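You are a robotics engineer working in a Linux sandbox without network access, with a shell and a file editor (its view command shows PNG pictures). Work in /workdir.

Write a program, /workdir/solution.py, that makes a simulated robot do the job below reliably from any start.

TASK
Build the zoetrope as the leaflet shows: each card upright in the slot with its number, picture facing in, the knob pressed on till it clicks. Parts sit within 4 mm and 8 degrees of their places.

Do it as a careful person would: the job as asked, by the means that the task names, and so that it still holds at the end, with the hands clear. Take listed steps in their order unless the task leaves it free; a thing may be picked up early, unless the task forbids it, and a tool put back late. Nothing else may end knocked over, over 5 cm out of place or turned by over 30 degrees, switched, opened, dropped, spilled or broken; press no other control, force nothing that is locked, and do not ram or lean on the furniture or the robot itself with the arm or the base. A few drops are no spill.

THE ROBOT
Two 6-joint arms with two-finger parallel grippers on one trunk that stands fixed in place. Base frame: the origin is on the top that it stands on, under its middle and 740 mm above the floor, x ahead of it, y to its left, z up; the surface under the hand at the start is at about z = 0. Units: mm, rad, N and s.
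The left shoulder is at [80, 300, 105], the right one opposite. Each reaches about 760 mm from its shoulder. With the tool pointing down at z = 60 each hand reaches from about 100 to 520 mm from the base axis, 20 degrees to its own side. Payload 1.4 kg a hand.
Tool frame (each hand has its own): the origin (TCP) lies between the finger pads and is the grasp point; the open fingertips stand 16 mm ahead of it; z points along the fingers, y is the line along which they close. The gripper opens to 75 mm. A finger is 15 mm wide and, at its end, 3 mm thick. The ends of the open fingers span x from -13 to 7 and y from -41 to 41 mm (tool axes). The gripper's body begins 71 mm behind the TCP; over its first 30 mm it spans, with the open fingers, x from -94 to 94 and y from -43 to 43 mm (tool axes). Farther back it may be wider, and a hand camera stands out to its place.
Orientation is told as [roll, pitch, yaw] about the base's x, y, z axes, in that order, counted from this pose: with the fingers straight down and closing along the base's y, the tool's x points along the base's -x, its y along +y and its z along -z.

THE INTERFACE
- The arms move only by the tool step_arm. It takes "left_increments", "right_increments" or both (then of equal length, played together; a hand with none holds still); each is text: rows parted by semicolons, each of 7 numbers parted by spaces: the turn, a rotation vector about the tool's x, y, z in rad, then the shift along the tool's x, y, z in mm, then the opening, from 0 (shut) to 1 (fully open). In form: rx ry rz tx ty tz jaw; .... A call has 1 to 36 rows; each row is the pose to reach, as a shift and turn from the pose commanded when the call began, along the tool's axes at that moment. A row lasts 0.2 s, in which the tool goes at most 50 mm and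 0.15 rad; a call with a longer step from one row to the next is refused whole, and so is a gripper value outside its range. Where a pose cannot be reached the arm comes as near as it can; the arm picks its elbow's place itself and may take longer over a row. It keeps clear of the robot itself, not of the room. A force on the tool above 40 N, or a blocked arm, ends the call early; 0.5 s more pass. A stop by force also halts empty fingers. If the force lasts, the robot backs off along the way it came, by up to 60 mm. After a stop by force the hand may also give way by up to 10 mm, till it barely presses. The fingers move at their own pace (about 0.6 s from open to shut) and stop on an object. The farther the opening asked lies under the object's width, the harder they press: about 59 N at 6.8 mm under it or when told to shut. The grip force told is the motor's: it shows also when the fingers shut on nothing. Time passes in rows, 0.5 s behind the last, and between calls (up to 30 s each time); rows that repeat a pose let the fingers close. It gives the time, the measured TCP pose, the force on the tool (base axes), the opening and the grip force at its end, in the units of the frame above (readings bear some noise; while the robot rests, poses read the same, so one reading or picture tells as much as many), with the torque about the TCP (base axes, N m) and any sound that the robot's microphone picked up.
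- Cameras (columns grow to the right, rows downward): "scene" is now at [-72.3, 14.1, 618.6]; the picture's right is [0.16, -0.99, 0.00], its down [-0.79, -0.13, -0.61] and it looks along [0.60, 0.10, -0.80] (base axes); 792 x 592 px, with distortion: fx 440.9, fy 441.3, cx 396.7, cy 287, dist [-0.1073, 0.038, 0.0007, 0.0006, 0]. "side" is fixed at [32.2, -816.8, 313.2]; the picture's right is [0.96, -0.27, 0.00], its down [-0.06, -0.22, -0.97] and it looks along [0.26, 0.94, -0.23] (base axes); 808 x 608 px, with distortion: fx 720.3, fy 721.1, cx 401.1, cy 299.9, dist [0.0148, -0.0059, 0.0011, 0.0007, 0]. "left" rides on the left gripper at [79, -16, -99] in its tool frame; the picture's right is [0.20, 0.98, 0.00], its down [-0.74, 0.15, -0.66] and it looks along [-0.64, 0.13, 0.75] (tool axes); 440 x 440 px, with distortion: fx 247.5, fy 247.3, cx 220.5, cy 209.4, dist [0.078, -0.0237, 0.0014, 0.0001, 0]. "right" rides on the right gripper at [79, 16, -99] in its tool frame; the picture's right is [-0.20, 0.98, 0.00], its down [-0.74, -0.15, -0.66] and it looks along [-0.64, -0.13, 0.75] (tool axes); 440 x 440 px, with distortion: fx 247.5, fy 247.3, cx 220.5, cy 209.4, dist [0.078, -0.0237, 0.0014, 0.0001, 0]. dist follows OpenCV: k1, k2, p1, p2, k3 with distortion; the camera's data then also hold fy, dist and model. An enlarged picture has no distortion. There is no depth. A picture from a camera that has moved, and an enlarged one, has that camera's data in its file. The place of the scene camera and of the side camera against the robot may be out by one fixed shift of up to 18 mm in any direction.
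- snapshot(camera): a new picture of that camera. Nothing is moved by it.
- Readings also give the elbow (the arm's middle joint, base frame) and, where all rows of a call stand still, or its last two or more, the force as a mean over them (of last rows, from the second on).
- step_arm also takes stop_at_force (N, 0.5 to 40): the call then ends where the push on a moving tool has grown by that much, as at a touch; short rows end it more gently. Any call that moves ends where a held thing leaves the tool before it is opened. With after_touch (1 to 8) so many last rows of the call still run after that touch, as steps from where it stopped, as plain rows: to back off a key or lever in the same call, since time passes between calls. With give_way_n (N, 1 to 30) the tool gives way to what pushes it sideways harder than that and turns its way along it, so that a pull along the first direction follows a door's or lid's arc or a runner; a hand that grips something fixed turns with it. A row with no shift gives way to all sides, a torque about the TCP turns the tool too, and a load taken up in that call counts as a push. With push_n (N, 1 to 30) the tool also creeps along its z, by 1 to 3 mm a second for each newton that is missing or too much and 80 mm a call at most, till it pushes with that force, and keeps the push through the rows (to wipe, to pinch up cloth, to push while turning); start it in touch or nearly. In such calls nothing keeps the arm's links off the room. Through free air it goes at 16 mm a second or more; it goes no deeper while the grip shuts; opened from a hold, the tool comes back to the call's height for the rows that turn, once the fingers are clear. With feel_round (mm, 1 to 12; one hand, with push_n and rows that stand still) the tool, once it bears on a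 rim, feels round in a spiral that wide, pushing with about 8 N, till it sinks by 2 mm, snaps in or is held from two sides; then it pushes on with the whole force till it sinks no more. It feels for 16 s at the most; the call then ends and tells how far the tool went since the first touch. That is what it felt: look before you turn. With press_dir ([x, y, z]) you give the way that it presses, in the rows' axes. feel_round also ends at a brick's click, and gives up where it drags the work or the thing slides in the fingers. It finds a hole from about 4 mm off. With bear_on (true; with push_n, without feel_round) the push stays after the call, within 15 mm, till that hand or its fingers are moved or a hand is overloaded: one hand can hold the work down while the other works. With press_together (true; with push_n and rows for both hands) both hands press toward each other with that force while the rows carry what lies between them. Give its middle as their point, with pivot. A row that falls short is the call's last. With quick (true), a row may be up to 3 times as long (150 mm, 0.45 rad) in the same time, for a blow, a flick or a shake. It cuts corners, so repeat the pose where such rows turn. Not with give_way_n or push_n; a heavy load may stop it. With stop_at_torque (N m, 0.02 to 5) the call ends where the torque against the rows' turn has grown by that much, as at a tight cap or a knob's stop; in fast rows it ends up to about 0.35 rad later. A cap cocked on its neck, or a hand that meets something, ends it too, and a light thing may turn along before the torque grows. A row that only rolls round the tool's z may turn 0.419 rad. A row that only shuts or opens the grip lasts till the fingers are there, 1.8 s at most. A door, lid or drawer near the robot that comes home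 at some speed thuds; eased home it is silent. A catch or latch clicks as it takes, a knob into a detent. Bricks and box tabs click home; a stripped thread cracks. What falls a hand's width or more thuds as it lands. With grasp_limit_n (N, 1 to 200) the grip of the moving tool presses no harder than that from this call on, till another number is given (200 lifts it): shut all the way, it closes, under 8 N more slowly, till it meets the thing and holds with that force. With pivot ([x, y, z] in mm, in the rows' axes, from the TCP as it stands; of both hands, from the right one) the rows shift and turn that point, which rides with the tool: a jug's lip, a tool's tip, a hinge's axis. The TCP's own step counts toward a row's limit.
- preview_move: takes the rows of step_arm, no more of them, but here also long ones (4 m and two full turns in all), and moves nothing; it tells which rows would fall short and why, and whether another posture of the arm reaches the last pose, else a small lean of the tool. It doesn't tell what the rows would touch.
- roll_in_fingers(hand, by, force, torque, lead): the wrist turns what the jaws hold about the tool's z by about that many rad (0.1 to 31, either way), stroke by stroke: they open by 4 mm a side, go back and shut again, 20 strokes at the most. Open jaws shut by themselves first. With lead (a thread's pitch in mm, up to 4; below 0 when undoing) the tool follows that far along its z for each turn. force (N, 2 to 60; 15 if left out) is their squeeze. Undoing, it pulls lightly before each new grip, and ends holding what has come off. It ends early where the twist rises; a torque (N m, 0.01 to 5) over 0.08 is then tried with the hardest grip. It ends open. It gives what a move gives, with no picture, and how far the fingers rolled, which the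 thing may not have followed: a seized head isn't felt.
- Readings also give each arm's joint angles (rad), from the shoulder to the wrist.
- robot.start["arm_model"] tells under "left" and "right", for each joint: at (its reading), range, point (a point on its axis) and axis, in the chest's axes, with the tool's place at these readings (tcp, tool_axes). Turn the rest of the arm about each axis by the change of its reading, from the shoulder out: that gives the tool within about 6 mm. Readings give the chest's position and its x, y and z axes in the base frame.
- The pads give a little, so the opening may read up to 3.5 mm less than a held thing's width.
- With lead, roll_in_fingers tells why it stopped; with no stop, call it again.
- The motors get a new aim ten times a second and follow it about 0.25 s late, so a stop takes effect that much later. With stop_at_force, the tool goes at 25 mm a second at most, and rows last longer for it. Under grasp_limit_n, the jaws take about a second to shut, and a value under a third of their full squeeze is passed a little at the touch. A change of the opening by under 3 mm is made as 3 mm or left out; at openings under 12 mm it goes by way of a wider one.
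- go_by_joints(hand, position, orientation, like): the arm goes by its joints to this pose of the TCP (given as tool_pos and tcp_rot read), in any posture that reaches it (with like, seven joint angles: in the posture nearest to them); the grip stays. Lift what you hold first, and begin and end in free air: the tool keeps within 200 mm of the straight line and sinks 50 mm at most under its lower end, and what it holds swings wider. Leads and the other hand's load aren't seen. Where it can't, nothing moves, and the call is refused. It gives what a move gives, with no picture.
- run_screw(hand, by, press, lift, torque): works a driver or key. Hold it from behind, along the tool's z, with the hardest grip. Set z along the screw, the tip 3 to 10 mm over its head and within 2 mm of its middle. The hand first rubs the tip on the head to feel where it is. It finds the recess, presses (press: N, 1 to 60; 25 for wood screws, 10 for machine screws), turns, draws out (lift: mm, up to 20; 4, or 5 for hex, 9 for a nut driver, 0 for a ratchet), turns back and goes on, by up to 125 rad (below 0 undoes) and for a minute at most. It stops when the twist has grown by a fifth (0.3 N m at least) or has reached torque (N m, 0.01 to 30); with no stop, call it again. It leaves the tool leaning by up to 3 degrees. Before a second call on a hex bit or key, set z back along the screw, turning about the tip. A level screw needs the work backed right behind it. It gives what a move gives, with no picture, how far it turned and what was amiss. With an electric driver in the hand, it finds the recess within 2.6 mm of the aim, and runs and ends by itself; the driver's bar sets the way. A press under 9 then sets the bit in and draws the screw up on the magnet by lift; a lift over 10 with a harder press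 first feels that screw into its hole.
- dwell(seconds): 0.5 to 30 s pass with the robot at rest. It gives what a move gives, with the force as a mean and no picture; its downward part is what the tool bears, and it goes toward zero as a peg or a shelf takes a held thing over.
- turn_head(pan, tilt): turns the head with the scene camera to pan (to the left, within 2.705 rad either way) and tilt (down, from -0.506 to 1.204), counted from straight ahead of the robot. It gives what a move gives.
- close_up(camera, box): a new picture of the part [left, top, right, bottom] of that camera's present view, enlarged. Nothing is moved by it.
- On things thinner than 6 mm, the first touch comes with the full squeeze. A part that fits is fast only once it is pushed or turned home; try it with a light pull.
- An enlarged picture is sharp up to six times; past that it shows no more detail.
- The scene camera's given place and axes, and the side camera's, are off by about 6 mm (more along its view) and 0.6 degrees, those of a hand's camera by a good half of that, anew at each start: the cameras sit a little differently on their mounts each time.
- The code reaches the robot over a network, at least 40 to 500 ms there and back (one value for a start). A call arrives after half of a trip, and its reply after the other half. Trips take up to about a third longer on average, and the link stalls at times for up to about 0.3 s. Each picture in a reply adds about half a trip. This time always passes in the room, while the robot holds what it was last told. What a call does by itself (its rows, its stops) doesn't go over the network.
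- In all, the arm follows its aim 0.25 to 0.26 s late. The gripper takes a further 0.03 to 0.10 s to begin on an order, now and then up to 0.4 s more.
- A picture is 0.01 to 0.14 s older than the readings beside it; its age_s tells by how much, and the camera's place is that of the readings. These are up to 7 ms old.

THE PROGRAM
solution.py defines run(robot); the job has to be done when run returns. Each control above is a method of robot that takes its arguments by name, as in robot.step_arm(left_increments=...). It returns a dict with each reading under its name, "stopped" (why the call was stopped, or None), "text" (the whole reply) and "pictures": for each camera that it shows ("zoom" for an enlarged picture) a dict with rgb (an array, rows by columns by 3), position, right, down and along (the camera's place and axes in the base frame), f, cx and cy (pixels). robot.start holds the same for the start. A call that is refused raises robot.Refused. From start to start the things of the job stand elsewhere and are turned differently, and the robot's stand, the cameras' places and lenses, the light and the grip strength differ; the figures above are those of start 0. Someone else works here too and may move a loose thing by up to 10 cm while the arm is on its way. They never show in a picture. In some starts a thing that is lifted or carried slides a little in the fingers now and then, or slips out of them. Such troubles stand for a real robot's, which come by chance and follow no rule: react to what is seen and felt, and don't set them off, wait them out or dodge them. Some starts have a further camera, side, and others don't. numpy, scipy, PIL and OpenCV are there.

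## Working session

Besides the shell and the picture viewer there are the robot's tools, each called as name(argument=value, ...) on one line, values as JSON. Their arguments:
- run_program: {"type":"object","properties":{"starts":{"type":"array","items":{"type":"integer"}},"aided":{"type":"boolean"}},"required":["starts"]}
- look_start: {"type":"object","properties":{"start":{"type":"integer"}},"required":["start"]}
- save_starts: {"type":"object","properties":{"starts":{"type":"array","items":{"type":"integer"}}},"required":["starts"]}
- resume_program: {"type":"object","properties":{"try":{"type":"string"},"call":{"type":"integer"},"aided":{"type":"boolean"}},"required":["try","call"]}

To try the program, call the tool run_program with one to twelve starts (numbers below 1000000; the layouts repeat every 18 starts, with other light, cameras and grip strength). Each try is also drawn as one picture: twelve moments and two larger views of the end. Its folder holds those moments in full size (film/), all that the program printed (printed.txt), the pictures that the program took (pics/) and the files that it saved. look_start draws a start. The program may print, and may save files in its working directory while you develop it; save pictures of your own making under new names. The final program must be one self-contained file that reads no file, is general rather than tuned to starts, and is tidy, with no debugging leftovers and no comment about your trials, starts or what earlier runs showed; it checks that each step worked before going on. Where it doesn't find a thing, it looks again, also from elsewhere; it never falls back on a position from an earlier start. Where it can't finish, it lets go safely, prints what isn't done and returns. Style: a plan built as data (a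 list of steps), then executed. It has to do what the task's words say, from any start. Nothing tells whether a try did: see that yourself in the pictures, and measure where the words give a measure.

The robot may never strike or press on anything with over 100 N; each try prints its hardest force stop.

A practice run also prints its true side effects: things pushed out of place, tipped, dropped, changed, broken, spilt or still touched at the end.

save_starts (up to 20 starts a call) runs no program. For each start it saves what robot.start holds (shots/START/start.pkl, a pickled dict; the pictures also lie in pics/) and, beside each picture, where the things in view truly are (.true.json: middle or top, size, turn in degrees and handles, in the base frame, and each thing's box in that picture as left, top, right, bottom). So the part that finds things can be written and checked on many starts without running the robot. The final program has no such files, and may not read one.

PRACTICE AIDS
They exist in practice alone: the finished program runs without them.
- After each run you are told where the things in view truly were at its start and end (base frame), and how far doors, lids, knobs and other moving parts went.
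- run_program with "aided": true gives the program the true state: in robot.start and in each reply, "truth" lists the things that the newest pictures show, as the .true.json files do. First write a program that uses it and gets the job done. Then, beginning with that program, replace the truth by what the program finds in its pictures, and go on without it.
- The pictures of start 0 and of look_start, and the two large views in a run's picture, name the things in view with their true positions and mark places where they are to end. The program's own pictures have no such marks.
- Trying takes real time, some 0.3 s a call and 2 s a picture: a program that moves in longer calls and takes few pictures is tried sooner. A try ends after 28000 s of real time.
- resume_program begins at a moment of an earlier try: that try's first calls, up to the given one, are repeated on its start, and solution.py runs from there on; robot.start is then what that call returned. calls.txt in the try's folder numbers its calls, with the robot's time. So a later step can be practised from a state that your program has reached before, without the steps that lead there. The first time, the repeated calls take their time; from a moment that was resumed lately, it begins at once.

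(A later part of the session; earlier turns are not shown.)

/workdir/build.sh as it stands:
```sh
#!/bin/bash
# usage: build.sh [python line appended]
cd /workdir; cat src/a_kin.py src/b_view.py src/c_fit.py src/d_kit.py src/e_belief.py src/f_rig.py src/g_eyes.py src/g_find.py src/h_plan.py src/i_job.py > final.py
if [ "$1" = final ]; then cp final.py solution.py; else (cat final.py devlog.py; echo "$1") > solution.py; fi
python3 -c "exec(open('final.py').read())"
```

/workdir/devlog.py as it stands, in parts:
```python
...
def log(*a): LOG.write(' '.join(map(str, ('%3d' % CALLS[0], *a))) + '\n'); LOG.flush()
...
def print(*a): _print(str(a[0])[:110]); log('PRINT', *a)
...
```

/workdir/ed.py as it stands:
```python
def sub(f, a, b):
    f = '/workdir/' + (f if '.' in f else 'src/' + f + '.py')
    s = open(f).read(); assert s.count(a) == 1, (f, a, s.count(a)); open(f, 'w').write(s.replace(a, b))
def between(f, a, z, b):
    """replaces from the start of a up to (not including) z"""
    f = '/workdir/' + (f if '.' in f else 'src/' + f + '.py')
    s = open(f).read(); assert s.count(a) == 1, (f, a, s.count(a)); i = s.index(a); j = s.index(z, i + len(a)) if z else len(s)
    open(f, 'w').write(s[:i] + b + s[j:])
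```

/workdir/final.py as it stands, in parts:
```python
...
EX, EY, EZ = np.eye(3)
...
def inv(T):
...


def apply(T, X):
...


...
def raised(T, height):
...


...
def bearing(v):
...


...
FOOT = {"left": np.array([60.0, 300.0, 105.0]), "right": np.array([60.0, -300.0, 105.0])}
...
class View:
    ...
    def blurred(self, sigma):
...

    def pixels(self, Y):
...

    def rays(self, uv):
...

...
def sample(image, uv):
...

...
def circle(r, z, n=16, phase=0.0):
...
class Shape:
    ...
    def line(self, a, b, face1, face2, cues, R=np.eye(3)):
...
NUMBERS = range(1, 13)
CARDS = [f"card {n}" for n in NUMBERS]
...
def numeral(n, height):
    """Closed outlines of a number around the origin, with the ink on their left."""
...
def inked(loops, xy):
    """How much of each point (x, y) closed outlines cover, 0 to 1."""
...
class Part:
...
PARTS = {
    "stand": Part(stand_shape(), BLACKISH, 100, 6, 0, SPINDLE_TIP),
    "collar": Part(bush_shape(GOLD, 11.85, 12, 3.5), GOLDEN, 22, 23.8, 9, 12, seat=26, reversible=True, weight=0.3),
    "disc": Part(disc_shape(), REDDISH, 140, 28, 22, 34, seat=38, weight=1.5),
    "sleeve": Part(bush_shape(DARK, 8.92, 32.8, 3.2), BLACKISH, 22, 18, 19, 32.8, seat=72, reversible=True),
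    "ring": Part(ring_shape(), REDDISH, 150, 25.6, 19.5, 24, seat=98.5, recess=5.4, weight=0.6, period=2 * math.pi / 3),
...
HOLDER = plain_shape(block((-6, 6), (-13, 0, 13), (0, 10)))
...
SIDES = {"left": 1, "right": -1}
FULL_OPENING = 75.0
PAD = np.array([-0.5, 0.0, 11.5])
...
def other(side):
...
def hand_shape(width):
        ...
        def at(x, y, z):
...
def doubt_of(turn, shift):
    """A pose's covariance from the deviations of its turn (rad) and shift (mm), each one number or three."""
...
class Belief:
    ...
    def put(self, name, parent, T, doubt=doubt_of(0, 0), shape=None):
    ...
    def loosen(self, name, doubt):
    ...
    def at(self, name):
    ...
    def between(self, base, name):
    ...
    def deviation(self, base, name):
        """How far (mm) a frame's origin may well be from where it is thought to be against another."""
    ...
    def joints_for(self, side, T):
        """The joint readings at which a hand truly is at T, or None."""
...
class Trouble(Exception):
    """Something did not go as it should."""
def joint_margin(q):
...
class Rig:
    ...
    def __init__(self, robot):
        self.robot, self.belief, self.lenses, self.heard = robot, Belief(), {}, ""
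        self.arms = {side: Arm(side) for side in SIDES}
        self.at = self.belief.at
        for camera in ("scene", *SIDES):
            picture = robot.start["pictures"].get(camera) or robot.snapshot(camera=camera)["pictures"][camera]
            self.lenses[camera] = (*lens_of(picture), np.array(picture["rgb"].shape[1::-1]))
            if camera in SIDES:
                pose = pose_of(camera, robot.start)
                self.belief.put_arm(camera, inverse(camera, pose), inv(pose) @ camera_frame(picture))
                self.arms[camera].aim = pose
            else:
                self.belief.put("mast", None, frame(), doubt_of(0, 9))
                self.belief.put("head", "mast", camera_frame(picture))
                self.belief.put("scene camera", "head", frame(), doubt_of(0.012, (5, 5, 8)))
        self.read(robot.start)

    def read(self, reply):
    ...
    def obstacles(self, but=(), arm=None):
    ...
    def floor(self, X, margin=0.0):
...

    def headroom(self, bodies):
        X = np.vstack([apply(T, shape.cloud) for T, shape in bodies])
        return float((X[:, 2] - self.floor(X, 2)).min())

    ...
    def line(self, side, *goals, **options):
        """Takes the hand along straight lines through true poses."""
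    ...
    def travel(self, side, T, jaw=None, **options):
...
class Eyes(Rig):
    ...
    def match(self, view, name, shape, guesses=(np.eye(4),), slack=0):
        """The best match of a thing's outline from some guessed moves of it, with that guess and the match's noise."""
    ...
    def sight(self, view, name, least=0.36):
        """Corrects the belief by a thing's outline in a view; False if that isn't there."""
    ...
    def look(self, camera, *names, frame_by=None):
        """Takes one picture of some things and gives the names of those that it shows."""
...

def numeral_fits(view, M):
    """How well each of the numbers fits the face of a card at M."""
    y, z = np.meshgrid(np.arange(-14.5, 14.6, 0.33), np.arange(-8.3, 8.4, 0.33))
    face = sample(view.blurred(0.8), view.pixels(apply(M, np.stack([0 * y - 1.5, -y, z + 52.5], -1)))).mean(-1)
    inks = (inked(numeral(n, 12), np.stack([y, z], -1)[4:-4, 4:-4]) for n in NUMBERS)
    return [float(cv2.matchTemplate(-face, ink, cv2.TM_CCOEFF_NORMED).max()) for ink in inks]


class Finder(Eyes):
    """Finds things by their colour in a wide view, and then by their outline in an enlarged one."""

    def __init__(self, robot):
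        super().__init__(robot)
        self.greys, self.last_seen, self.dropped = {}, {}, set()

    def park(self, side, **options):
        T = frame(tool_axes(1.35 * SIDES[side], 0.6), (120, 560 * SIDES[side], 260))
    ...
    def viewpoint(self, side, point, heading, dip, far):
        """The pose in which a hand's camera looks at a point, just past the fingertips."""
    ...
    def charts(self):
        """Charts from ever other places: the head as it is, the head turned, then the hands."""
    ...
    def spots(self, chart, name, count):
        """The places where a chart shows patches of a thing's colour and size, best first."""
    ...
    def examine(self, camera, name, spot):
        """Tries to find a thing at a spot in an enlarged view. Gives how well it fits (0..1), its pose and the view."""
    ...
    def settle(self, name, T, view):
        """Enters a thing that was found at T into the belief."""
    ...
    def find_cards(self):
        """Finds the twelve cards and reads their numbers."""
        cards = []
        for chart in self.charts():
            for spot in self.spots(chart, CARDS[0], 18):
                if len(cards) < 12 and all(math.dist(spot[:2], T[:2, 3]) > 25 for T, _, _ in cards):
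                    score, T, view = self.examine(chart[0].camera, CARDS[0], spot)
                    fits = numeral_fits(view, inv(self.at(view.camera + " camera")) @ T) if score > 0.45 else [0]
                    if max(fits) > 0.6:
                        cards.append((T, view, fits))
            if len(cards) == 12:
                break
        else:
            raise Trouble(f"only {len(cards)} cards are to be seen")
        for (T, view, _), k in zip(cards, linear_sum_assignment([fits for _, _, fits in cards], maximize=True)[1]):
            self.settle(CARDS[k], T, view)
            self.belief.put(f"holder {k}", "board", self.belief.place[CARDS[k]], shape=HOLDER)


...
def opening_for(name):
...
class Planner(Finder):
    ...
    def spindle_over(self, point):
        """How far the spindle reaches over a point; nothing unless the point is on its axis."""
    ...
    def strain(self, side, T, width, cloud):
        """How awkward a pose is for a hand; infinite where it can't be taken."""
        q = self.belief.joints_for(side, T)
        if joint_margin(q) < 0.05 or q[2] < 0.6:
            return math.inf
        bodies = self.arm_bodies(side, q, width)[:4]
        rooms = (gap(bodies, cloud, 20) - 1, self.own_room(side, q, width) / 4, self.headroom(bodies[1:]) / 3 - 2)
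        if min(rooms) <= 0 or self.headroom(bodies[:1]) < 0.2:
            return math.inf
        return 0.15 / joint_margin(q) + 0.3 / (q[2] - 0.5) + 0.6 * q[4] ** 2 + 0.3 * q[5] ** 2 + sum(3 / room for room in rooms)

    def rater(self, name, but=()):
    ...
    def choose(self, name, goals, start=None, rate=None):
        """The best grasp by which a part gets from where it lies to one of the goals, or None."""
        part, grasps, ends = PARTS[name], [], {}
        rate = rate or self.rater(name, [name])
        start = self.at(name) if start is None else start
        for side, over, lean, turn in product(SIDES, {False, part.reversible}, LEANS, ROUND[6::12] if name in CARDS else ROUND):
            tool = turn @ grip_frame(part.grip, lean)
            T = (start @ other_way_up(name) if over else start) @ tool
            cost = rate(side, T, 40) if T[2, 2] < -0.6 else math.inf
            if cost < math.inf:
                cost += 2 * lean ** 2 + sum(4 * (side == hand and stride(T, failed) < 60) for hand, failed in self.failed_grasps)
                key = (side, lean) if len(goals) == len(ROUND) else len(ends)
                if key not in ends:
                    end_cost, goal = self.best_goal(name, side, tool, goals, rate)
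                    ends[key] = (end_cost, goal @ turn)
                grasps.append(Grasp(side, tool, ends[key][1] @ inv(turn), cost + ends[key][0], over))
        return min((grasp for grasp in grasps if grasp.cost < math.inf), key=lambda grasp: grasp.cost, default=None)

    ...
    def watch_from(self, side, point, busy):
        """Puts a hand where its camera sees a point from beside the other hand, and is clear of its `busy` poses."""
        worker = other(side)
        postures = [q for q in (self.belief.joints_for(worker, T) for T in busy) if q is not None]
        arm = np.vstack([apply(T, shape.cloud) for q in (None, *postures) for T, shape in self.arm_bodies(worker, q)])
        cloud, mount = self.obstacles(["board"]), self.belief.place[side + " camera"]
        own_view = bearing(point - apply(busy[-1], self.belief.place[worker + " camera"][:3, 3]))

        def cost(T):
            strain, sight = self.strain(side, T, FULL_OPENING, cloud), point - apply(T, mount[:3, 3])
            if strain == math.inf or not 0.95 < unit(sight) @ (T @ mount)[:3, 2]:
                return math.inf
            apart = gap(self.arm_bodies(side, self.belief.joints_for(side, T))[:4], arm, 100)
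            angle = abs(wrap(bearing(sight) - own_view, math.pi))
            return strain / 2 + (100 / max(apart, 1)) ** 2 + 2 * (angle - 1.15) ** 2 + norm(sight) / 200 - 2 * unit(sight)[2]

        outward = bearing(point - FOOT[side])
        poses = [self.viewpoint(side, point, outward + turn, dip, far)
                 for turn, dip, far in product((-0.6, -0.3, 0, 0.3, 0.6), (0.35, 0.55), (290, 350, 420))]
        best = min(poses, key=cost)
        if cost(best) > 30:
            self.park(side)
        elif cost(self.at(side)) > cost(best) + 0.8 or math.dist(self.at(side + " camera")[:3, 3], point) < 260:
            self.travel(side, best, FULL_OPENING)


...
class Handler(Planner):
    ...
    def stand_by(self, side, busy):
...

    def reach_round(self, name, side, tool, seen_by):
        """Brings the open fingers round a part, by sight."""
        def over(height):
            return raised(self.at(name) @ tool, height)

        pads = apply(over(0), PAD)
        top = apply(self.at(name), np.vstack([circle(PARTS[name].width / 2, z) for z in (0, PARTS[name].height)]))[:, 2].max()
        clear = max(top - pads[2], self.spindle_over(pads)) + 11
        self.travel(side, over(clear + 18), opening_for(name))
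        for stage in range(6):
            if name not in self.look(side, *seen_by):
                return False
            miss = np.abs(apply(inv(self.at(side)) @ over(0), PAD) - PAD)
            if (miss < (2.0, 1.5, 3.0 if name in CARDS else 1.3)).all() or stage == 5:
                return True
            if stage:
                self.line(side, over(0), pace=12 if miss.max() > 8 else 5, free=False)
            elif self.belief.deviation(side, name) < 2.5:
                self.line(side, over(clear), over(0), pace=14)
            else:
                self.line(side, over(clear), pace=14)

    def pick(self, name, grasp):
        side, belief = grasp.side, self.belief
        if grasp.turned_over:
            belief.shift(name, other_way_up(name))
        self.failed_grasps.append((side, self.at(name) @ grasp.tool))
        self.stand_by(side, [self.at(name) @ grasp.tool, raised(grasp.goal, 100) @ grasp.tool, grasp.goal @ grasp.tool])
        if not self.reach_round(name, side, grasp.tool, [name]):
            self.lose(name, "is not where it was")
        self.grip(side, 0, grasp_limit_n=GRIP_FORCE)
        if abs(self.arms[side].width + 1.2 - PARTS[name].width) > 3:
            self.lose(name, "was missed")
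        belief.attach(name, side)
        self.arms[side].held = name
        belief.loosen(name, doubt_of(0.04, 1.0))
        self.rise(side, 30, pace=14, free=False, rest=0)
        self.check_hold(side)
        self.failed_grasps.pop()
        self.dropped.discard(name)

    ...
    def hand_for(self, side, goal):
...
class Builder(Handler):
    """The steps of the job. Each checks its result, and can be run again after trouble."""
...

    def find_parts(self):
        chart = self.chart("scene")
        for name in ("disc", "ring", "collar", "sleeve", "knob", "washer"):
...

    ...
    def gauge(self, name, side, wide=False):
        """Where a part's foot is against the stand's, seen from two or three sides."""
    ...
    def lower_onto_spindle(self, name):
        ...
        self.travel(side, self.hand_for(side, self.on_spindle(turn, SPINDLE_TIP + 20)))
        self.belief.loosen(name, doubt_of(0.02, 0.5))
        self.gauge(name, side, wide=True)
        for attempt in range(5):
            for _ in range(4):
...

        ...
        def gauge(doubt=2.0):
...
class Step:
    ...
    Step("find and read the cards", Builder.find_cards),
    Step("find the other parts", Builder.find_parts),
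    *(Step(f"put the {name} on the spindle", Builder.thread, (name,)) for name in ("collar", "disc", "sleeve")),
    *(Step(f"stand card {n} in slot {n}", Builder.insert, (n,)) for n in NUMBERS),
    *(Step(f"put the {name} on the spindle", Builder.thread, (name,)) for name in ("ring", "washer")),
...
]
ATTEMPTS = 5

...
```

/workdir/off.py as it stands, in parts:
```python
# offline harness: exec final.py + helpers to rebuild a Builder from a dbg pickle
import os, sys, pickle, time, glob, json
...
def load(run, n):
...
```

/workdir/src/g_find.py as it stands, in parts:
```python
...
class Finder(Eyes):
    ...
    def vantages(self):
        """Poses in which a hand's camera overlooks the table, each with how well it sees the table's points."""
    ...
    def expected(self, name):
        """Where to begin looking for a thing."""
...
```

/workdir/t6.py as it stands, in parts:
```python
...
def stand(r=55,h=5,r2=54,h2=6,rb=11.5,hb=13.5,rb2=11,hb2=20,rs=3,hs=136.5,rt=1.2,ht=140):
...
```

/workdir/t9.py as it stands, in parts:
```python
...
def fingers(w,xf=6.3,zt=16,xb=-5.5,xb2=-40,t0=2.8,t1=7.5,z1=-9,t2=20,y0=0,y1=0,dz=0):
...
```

```bash
cd /workdir && python3 - <<'EOF'
from ed import *
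between('g_find', '''        cards = []
''', None, '''        missing = list(CARDS)
        for name in CARDS:
            self.belief.shape.pop(name, None)
            self.belief.shape.pop("holder of " + name, None)
        for chart in self.charts(self.expected(CARDS[0])):
            for spot in self.spots(chart, missing[0], len(missing) + 4):
                score, T, view = self.examine(chart[0].camera, missing[0], spot)
                name = read_card(view, inv(self.at(view.camera + " camera")) @ T) if score > 0.5 else None
                if name in missing:
                    self.settle(name, T, view)
                    self.belief.put("holder of " + name, "board", self.belief.place[name], shape=HOLDER)
                    missing.remove(name)
                if not missing:
                    return
        raise Trouble(f"{', '.join(missing)} nowhere to be seen")
''')
between('g_find', 'def numeral_fits', 'class Finder', '''def read_card(view, M):
    """The name of the card at M by the number on its face, or None if that isn't plain."""
    y, z = np.meshgrid(np.arange(-14.5, 14.6, 0.33), np.arange(-8.3, 8.4, 0.33))
    face = sample(view.blurred(0.8), view.pixels(apply(M, np.stack([0 * y - 1.5, -y, z + 52.5], -1)))).mean(-1)
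    inks = (inked(numeral(n, 12), np.stack([y, z], -1)[4:-4, 4:-4]) for n in NUMBERS)
    fits = [float(cv2.matchTemplate(-face, ink, cv2.TM_CCOEFF_NORMED).max()) for ink in inks]
    return CARDS[np.argmax(fits)] if max(fits) > max(0.7, sorted(fits)[-2] + 0.04) else None


''')
# approach
between('i_job', '    def reach_round', '    def pick(', '''    def reach_round(self, name, side, tool, seen_by):
        """Brings the open fingers round a part, by sight. False if the part isn't there."""
        opening = opening_for(name)

        def over(height):
            T = self.at(name) @ tool
            return raised(T, height + np.clip(0.7 - self.headroom([(T, hand_shape(opening))]), 0, 2.5))

        pads = apply(over(0), PAD)
        top = apply(self.at(name), np.vstack([circle(PARTS[name].width / 2, z) for z in (0, PARTS[name].height)]))[:, 2].max()
        clear = max(top - pads[2], self.spindle_over(pads)) + 11
        self.travel(side, over(clear + 18), opening)
        idle = max(self.reply[side + "_ft_force"][2], 0)
        for stage in range(5):
            if name not in self.look(side, *seen_by, frame_by=apply(self.at(name), PARTS[name].shape.cloud)):
                return False
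            miss = (np.abs(apply(inv(self.at(side)) @ over(0), PAD) - PAD) / (2.0, 1.5, 3.0 if name in CARDS else 1.3)).max()
            last = stage == 4 or self.reply[side + "_ft_force"][2] > idle + 9
            if miss < 1 + 1.5 * last:
                return True
            if last or self.headroom([(over(0), hand_shape(opening))]) < -1:
                raise Trouble(f"the fingers don't get round the {name} that way")
            if stage:
                self.line(side, over(0), pace=12 if miss > 5 else 5, free=False)
            elif self.belief.deviation(side, name) < 2.5:
                self.line(side, over(clear), over(0), pace=14, free=False)
            else:
                self.line(side, over(clear), pace=14)

''')
sub('i_job', 'grasp.tool, [name]):', 'grasp.tool, [name, "board"]):')
sub('i_job', '''        self.stand_by(side, [self.at(name) @ grasp.tool, raised(grasp.goal, 100) @ grasp.tool, grasp.goal @ grasp.tool])
''', '''        way = [raised(T, rise) @ grasp.tool for T, rise in ((self.at(name), 0), (self.at(name), 60), (grasp.goal, 100), (grasp.goal, 0))]
        self.stand_by(side, way)
''')
sub('i_job', '''        self.belief.loosen(name, doubt_of(0.02, 0.5))
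        self.gauge(name, side, wide=True)
''', '''        self.stand_by(side, [self.hand_for(side, goal)])
        self.belief.loosen(name, doubt_of(0.02, 0.5))
        self.gauge(name, side, wide=True)
''')
sub('h_plan', '''        arm = np.vstack([apply(T, shape.cloud) for q in (None, *postures) for''', '''        postures += [(a + b) / 2 for a, b in zip(postures, postures[1:])]
        arm = np.vstack([apply(T, shape.cloud) for q in (None, *postures) for''')
sub('h_plan', 'if cost(best) > 30:', 'if cost(best) > 14:')
sub('h_plan', '''        if min(rooms) <= 0 or self.headroom(bodies[:1]) < 0.2:
            return math.inf
        return 0.15 / joint_margin(q) + 0.3 / (q[2] - 0.5) + 0.6 * q[4] ** 2 + 0.3 * q[5] ** 2 + sum(3 / room for room in rooms)
''', '''        if min(rooms) <= 0 or self.headroom(bodies[:1]) < -1.2:
            return math.inf
        posture = 0.15 / joint_margin(q) + 0.3 / (q[2] - 0.5) + 0.6 * q[4] ** 2 + 0.3 * q[5] ** 2
        return posture + sum(3 / room for room in rooms) + 0.5 * max(0.7 - self.headroom(bodies[:1], 5), 0)
''')
sub('f_rig', '''    def headroom(self, bodies):''', '''    def headroom(self, bodies, margin=1.5):''')
sub('f_rig', 'self.floor(X, 2)).min())', 'self.floor(X, margin)).min())')
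sub('h_plan', 'cost += 2 * lean ** 2 + sum(', 'cost += 2 * lean ** 2 + 25 * T[2, 1] ** 2 + sum(')
sub('i_job', '''    def find_parts(self):''', '''    def calibrate(self):
        """Ties each arm to the board by a look at the stand, and the head's look at its fingers."""
        point = apply(self.at("stand"), EZ * 110)
        for side in SIDES:
            cloud = self.obstacles(["board"], other(side))
            poses = [self.viewpoint(side, point, bearing(point - FOOT[side]), dip, far) for dip in (0.45, 0.6) for far in (330, 400, 470)]
            self.travel(side, min(poses, key=lambda T: self.strain(side, T, FULL_OPENING, cloud) + max(130 - T[2, 3], 0)), FULL_OPENING)
            if "stand" not in self.look(side, "stand", "board"):
                raise Trouble(f"the {side} camera doesn't see the stand")

    def find_parts(self):''')
sub('i_job', '''Ties each arm to the board by a look at the stand, and the head's look at its fingers.''', 'Ties each arm to the board by a look at the stand.')
sub('i_job', '''Builder.find_parts),
''', '''Builder.find_parts),
    Step("look at the stand with each hand", Builder.calibrate),
''')
sub('i_job', 'ATTEMPTS = 5', 'ATTEMPTS = 6')
EOF
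./build.sh; cat > t16.py <<'EOF'
from off import *
import re, off, inspect
src = open('final.py').read(); src = src[src.index('def read_card'):src.index('class Finder')]
cases = []
for run in ('013_start1', '013_start2', '013_start4', '014_start6', '014_start10', '014_start11'):
    ns = sorted({int(m[1]) for l in open(f'runs/{run}/log.txt') for m in [re.match(r'\s*(\d+)\s+see\+ scene card 1 score 0\.[7-9]', l)] if m})[:12]
    for n in ns:
        s, v = load(run, n); s.picture = lambda *a, **k: v; s.last_seen = {}
        E = s.at('scene camera'); d = E[:3, :3] @ v.rays(v.size / 2); spot = E[:3, 3] + d * (41 - E[2, 3]) / d[2] - EZ * 17
        sc, T, _ = s.examine('scene', 'card 1', spot)
        if sc > .5: cases.append((v, inv(E) @ T))
print(len(cases)); np.set_printoptions(precision=2)
for h, z in ((12, 52.5), (11, 52.5), (11.5, 52.5), (12.5, 52.5), (12, 51.5), (12, 53.3)):
    ns = dict(vars(off)); exec(src.replace('numeral(n, 12)', f'numeral(n, {h})').replace('52.5', str(z)).replace('return CARDS', 'return sorted(fits)#'), ns)
    F = np.array([ns['read_card'](*c) for c in cases]); print(h, z, 'best min/mean %.2f %.2f' % (F[:, -1].min(), F[:, -1].mean()), 'margin', np.sort(F[:, -1] - F[:, -2])[:8])
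s, v = load('014_start10', 40); t = time.time(); V = list(s.vantages()); print(len(V), time.time() - t)
for side, T, seen in V[:14]: print(side, T[:3, 3], s.belief.joints_for(side, T), seen.sum())
EOF
python3 t16.py
```

```text
70
12 52.5 best min/mean 0.61 0.87 margin [0.   0.   0.01 0.01 0.01 0.01 0.01 0.01]
11 52.5 best min/mean 0.54 0.76 margin [0.   0.01 0.01 0.02 0.02 0.02 0.02 0.02]
11.5 52.5 best min/mean 0.58 0.82 margin [0.02 0.02 0.02 0.02 0.03 0.03 0.03 0.04]
12.5 52.5 best min/mean 0.63 0.92 margin [0.   0.03 0.03 0.04 0.04 0.04 0.04 0.07]
12 51.5 best min/mean 0.61 0.87 margin [0.   0.   0.01 0.01 0.01 0.01 0.01 0.01]
12 53.3 best min/mean 0.61 0.87 margin [0.   0.   0.01 0.01 0.01 0.01 0.01 0.01]
79 0.12472343444824219
left [132.47 113.59 185.  ] [-1.2  -0.26  1.79  1.41  0.   -0.  ] 134.7192260963358
left [179.58  -7.57 185.  ] [-1.2  -0.05  1.67  1.02  0.   -0.  ] 193.8379543244843
left [132.47 113.59 185.  ] [-0.94 -0.42  1.94  1.43 -0.05  1.44] 119.22266362606987
left [179.58  -7.57 185.  ] [-1.02 -0.21  1.9   0.96 -0.08  1.55] 138.12207904105122
left [199.34 156.53 185.  ] [-0.8  -0.26  1.79  1.41  0.   -0.  ] 136.02535284846607
left [289.91  63.27 185.  ] [-0.8  -0.05  1.67  1.02 -0.   -0.  ] 195.0342105663794
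left [199.34 156.53 185.  ] [-0.54 -0.42  1.94  1.43 -0.05  1.44] 118.94475915511475
left [289.91  63.27 185.  ] [-0.62 -0.21  1.9   0.96 -0.08  1.55] 129.64394082209049
left [199.34 156.53 185.  ] [-1.06 -0.42  1.94  1.43  0.05 -1.44] 123.36267460191635
left [289.91  63.27 185.  ] [-0.98 -0.21  1.9   0.96  0.08 -1.55] 149.98408340399112
left [244.21 222.12 185.  ] [-0.4  -0.26  1.79  1.41  0.   -0.  ] 135.2770526679113
left [244.21 222.12 185.  ] [-0.14 -0.42  1.94  1.43 -0.05  1.44] 118.63720981238916
left [363.95 171.49 185.  ] [-0.22 -0.21  1.9   0.96 -0.08  1.55] 110.98750382450797
left [244.21 222.12 185.  ] [-0.66 -0.42  1.94  1.43  0.05 -1.44] 124.33380133920664
```

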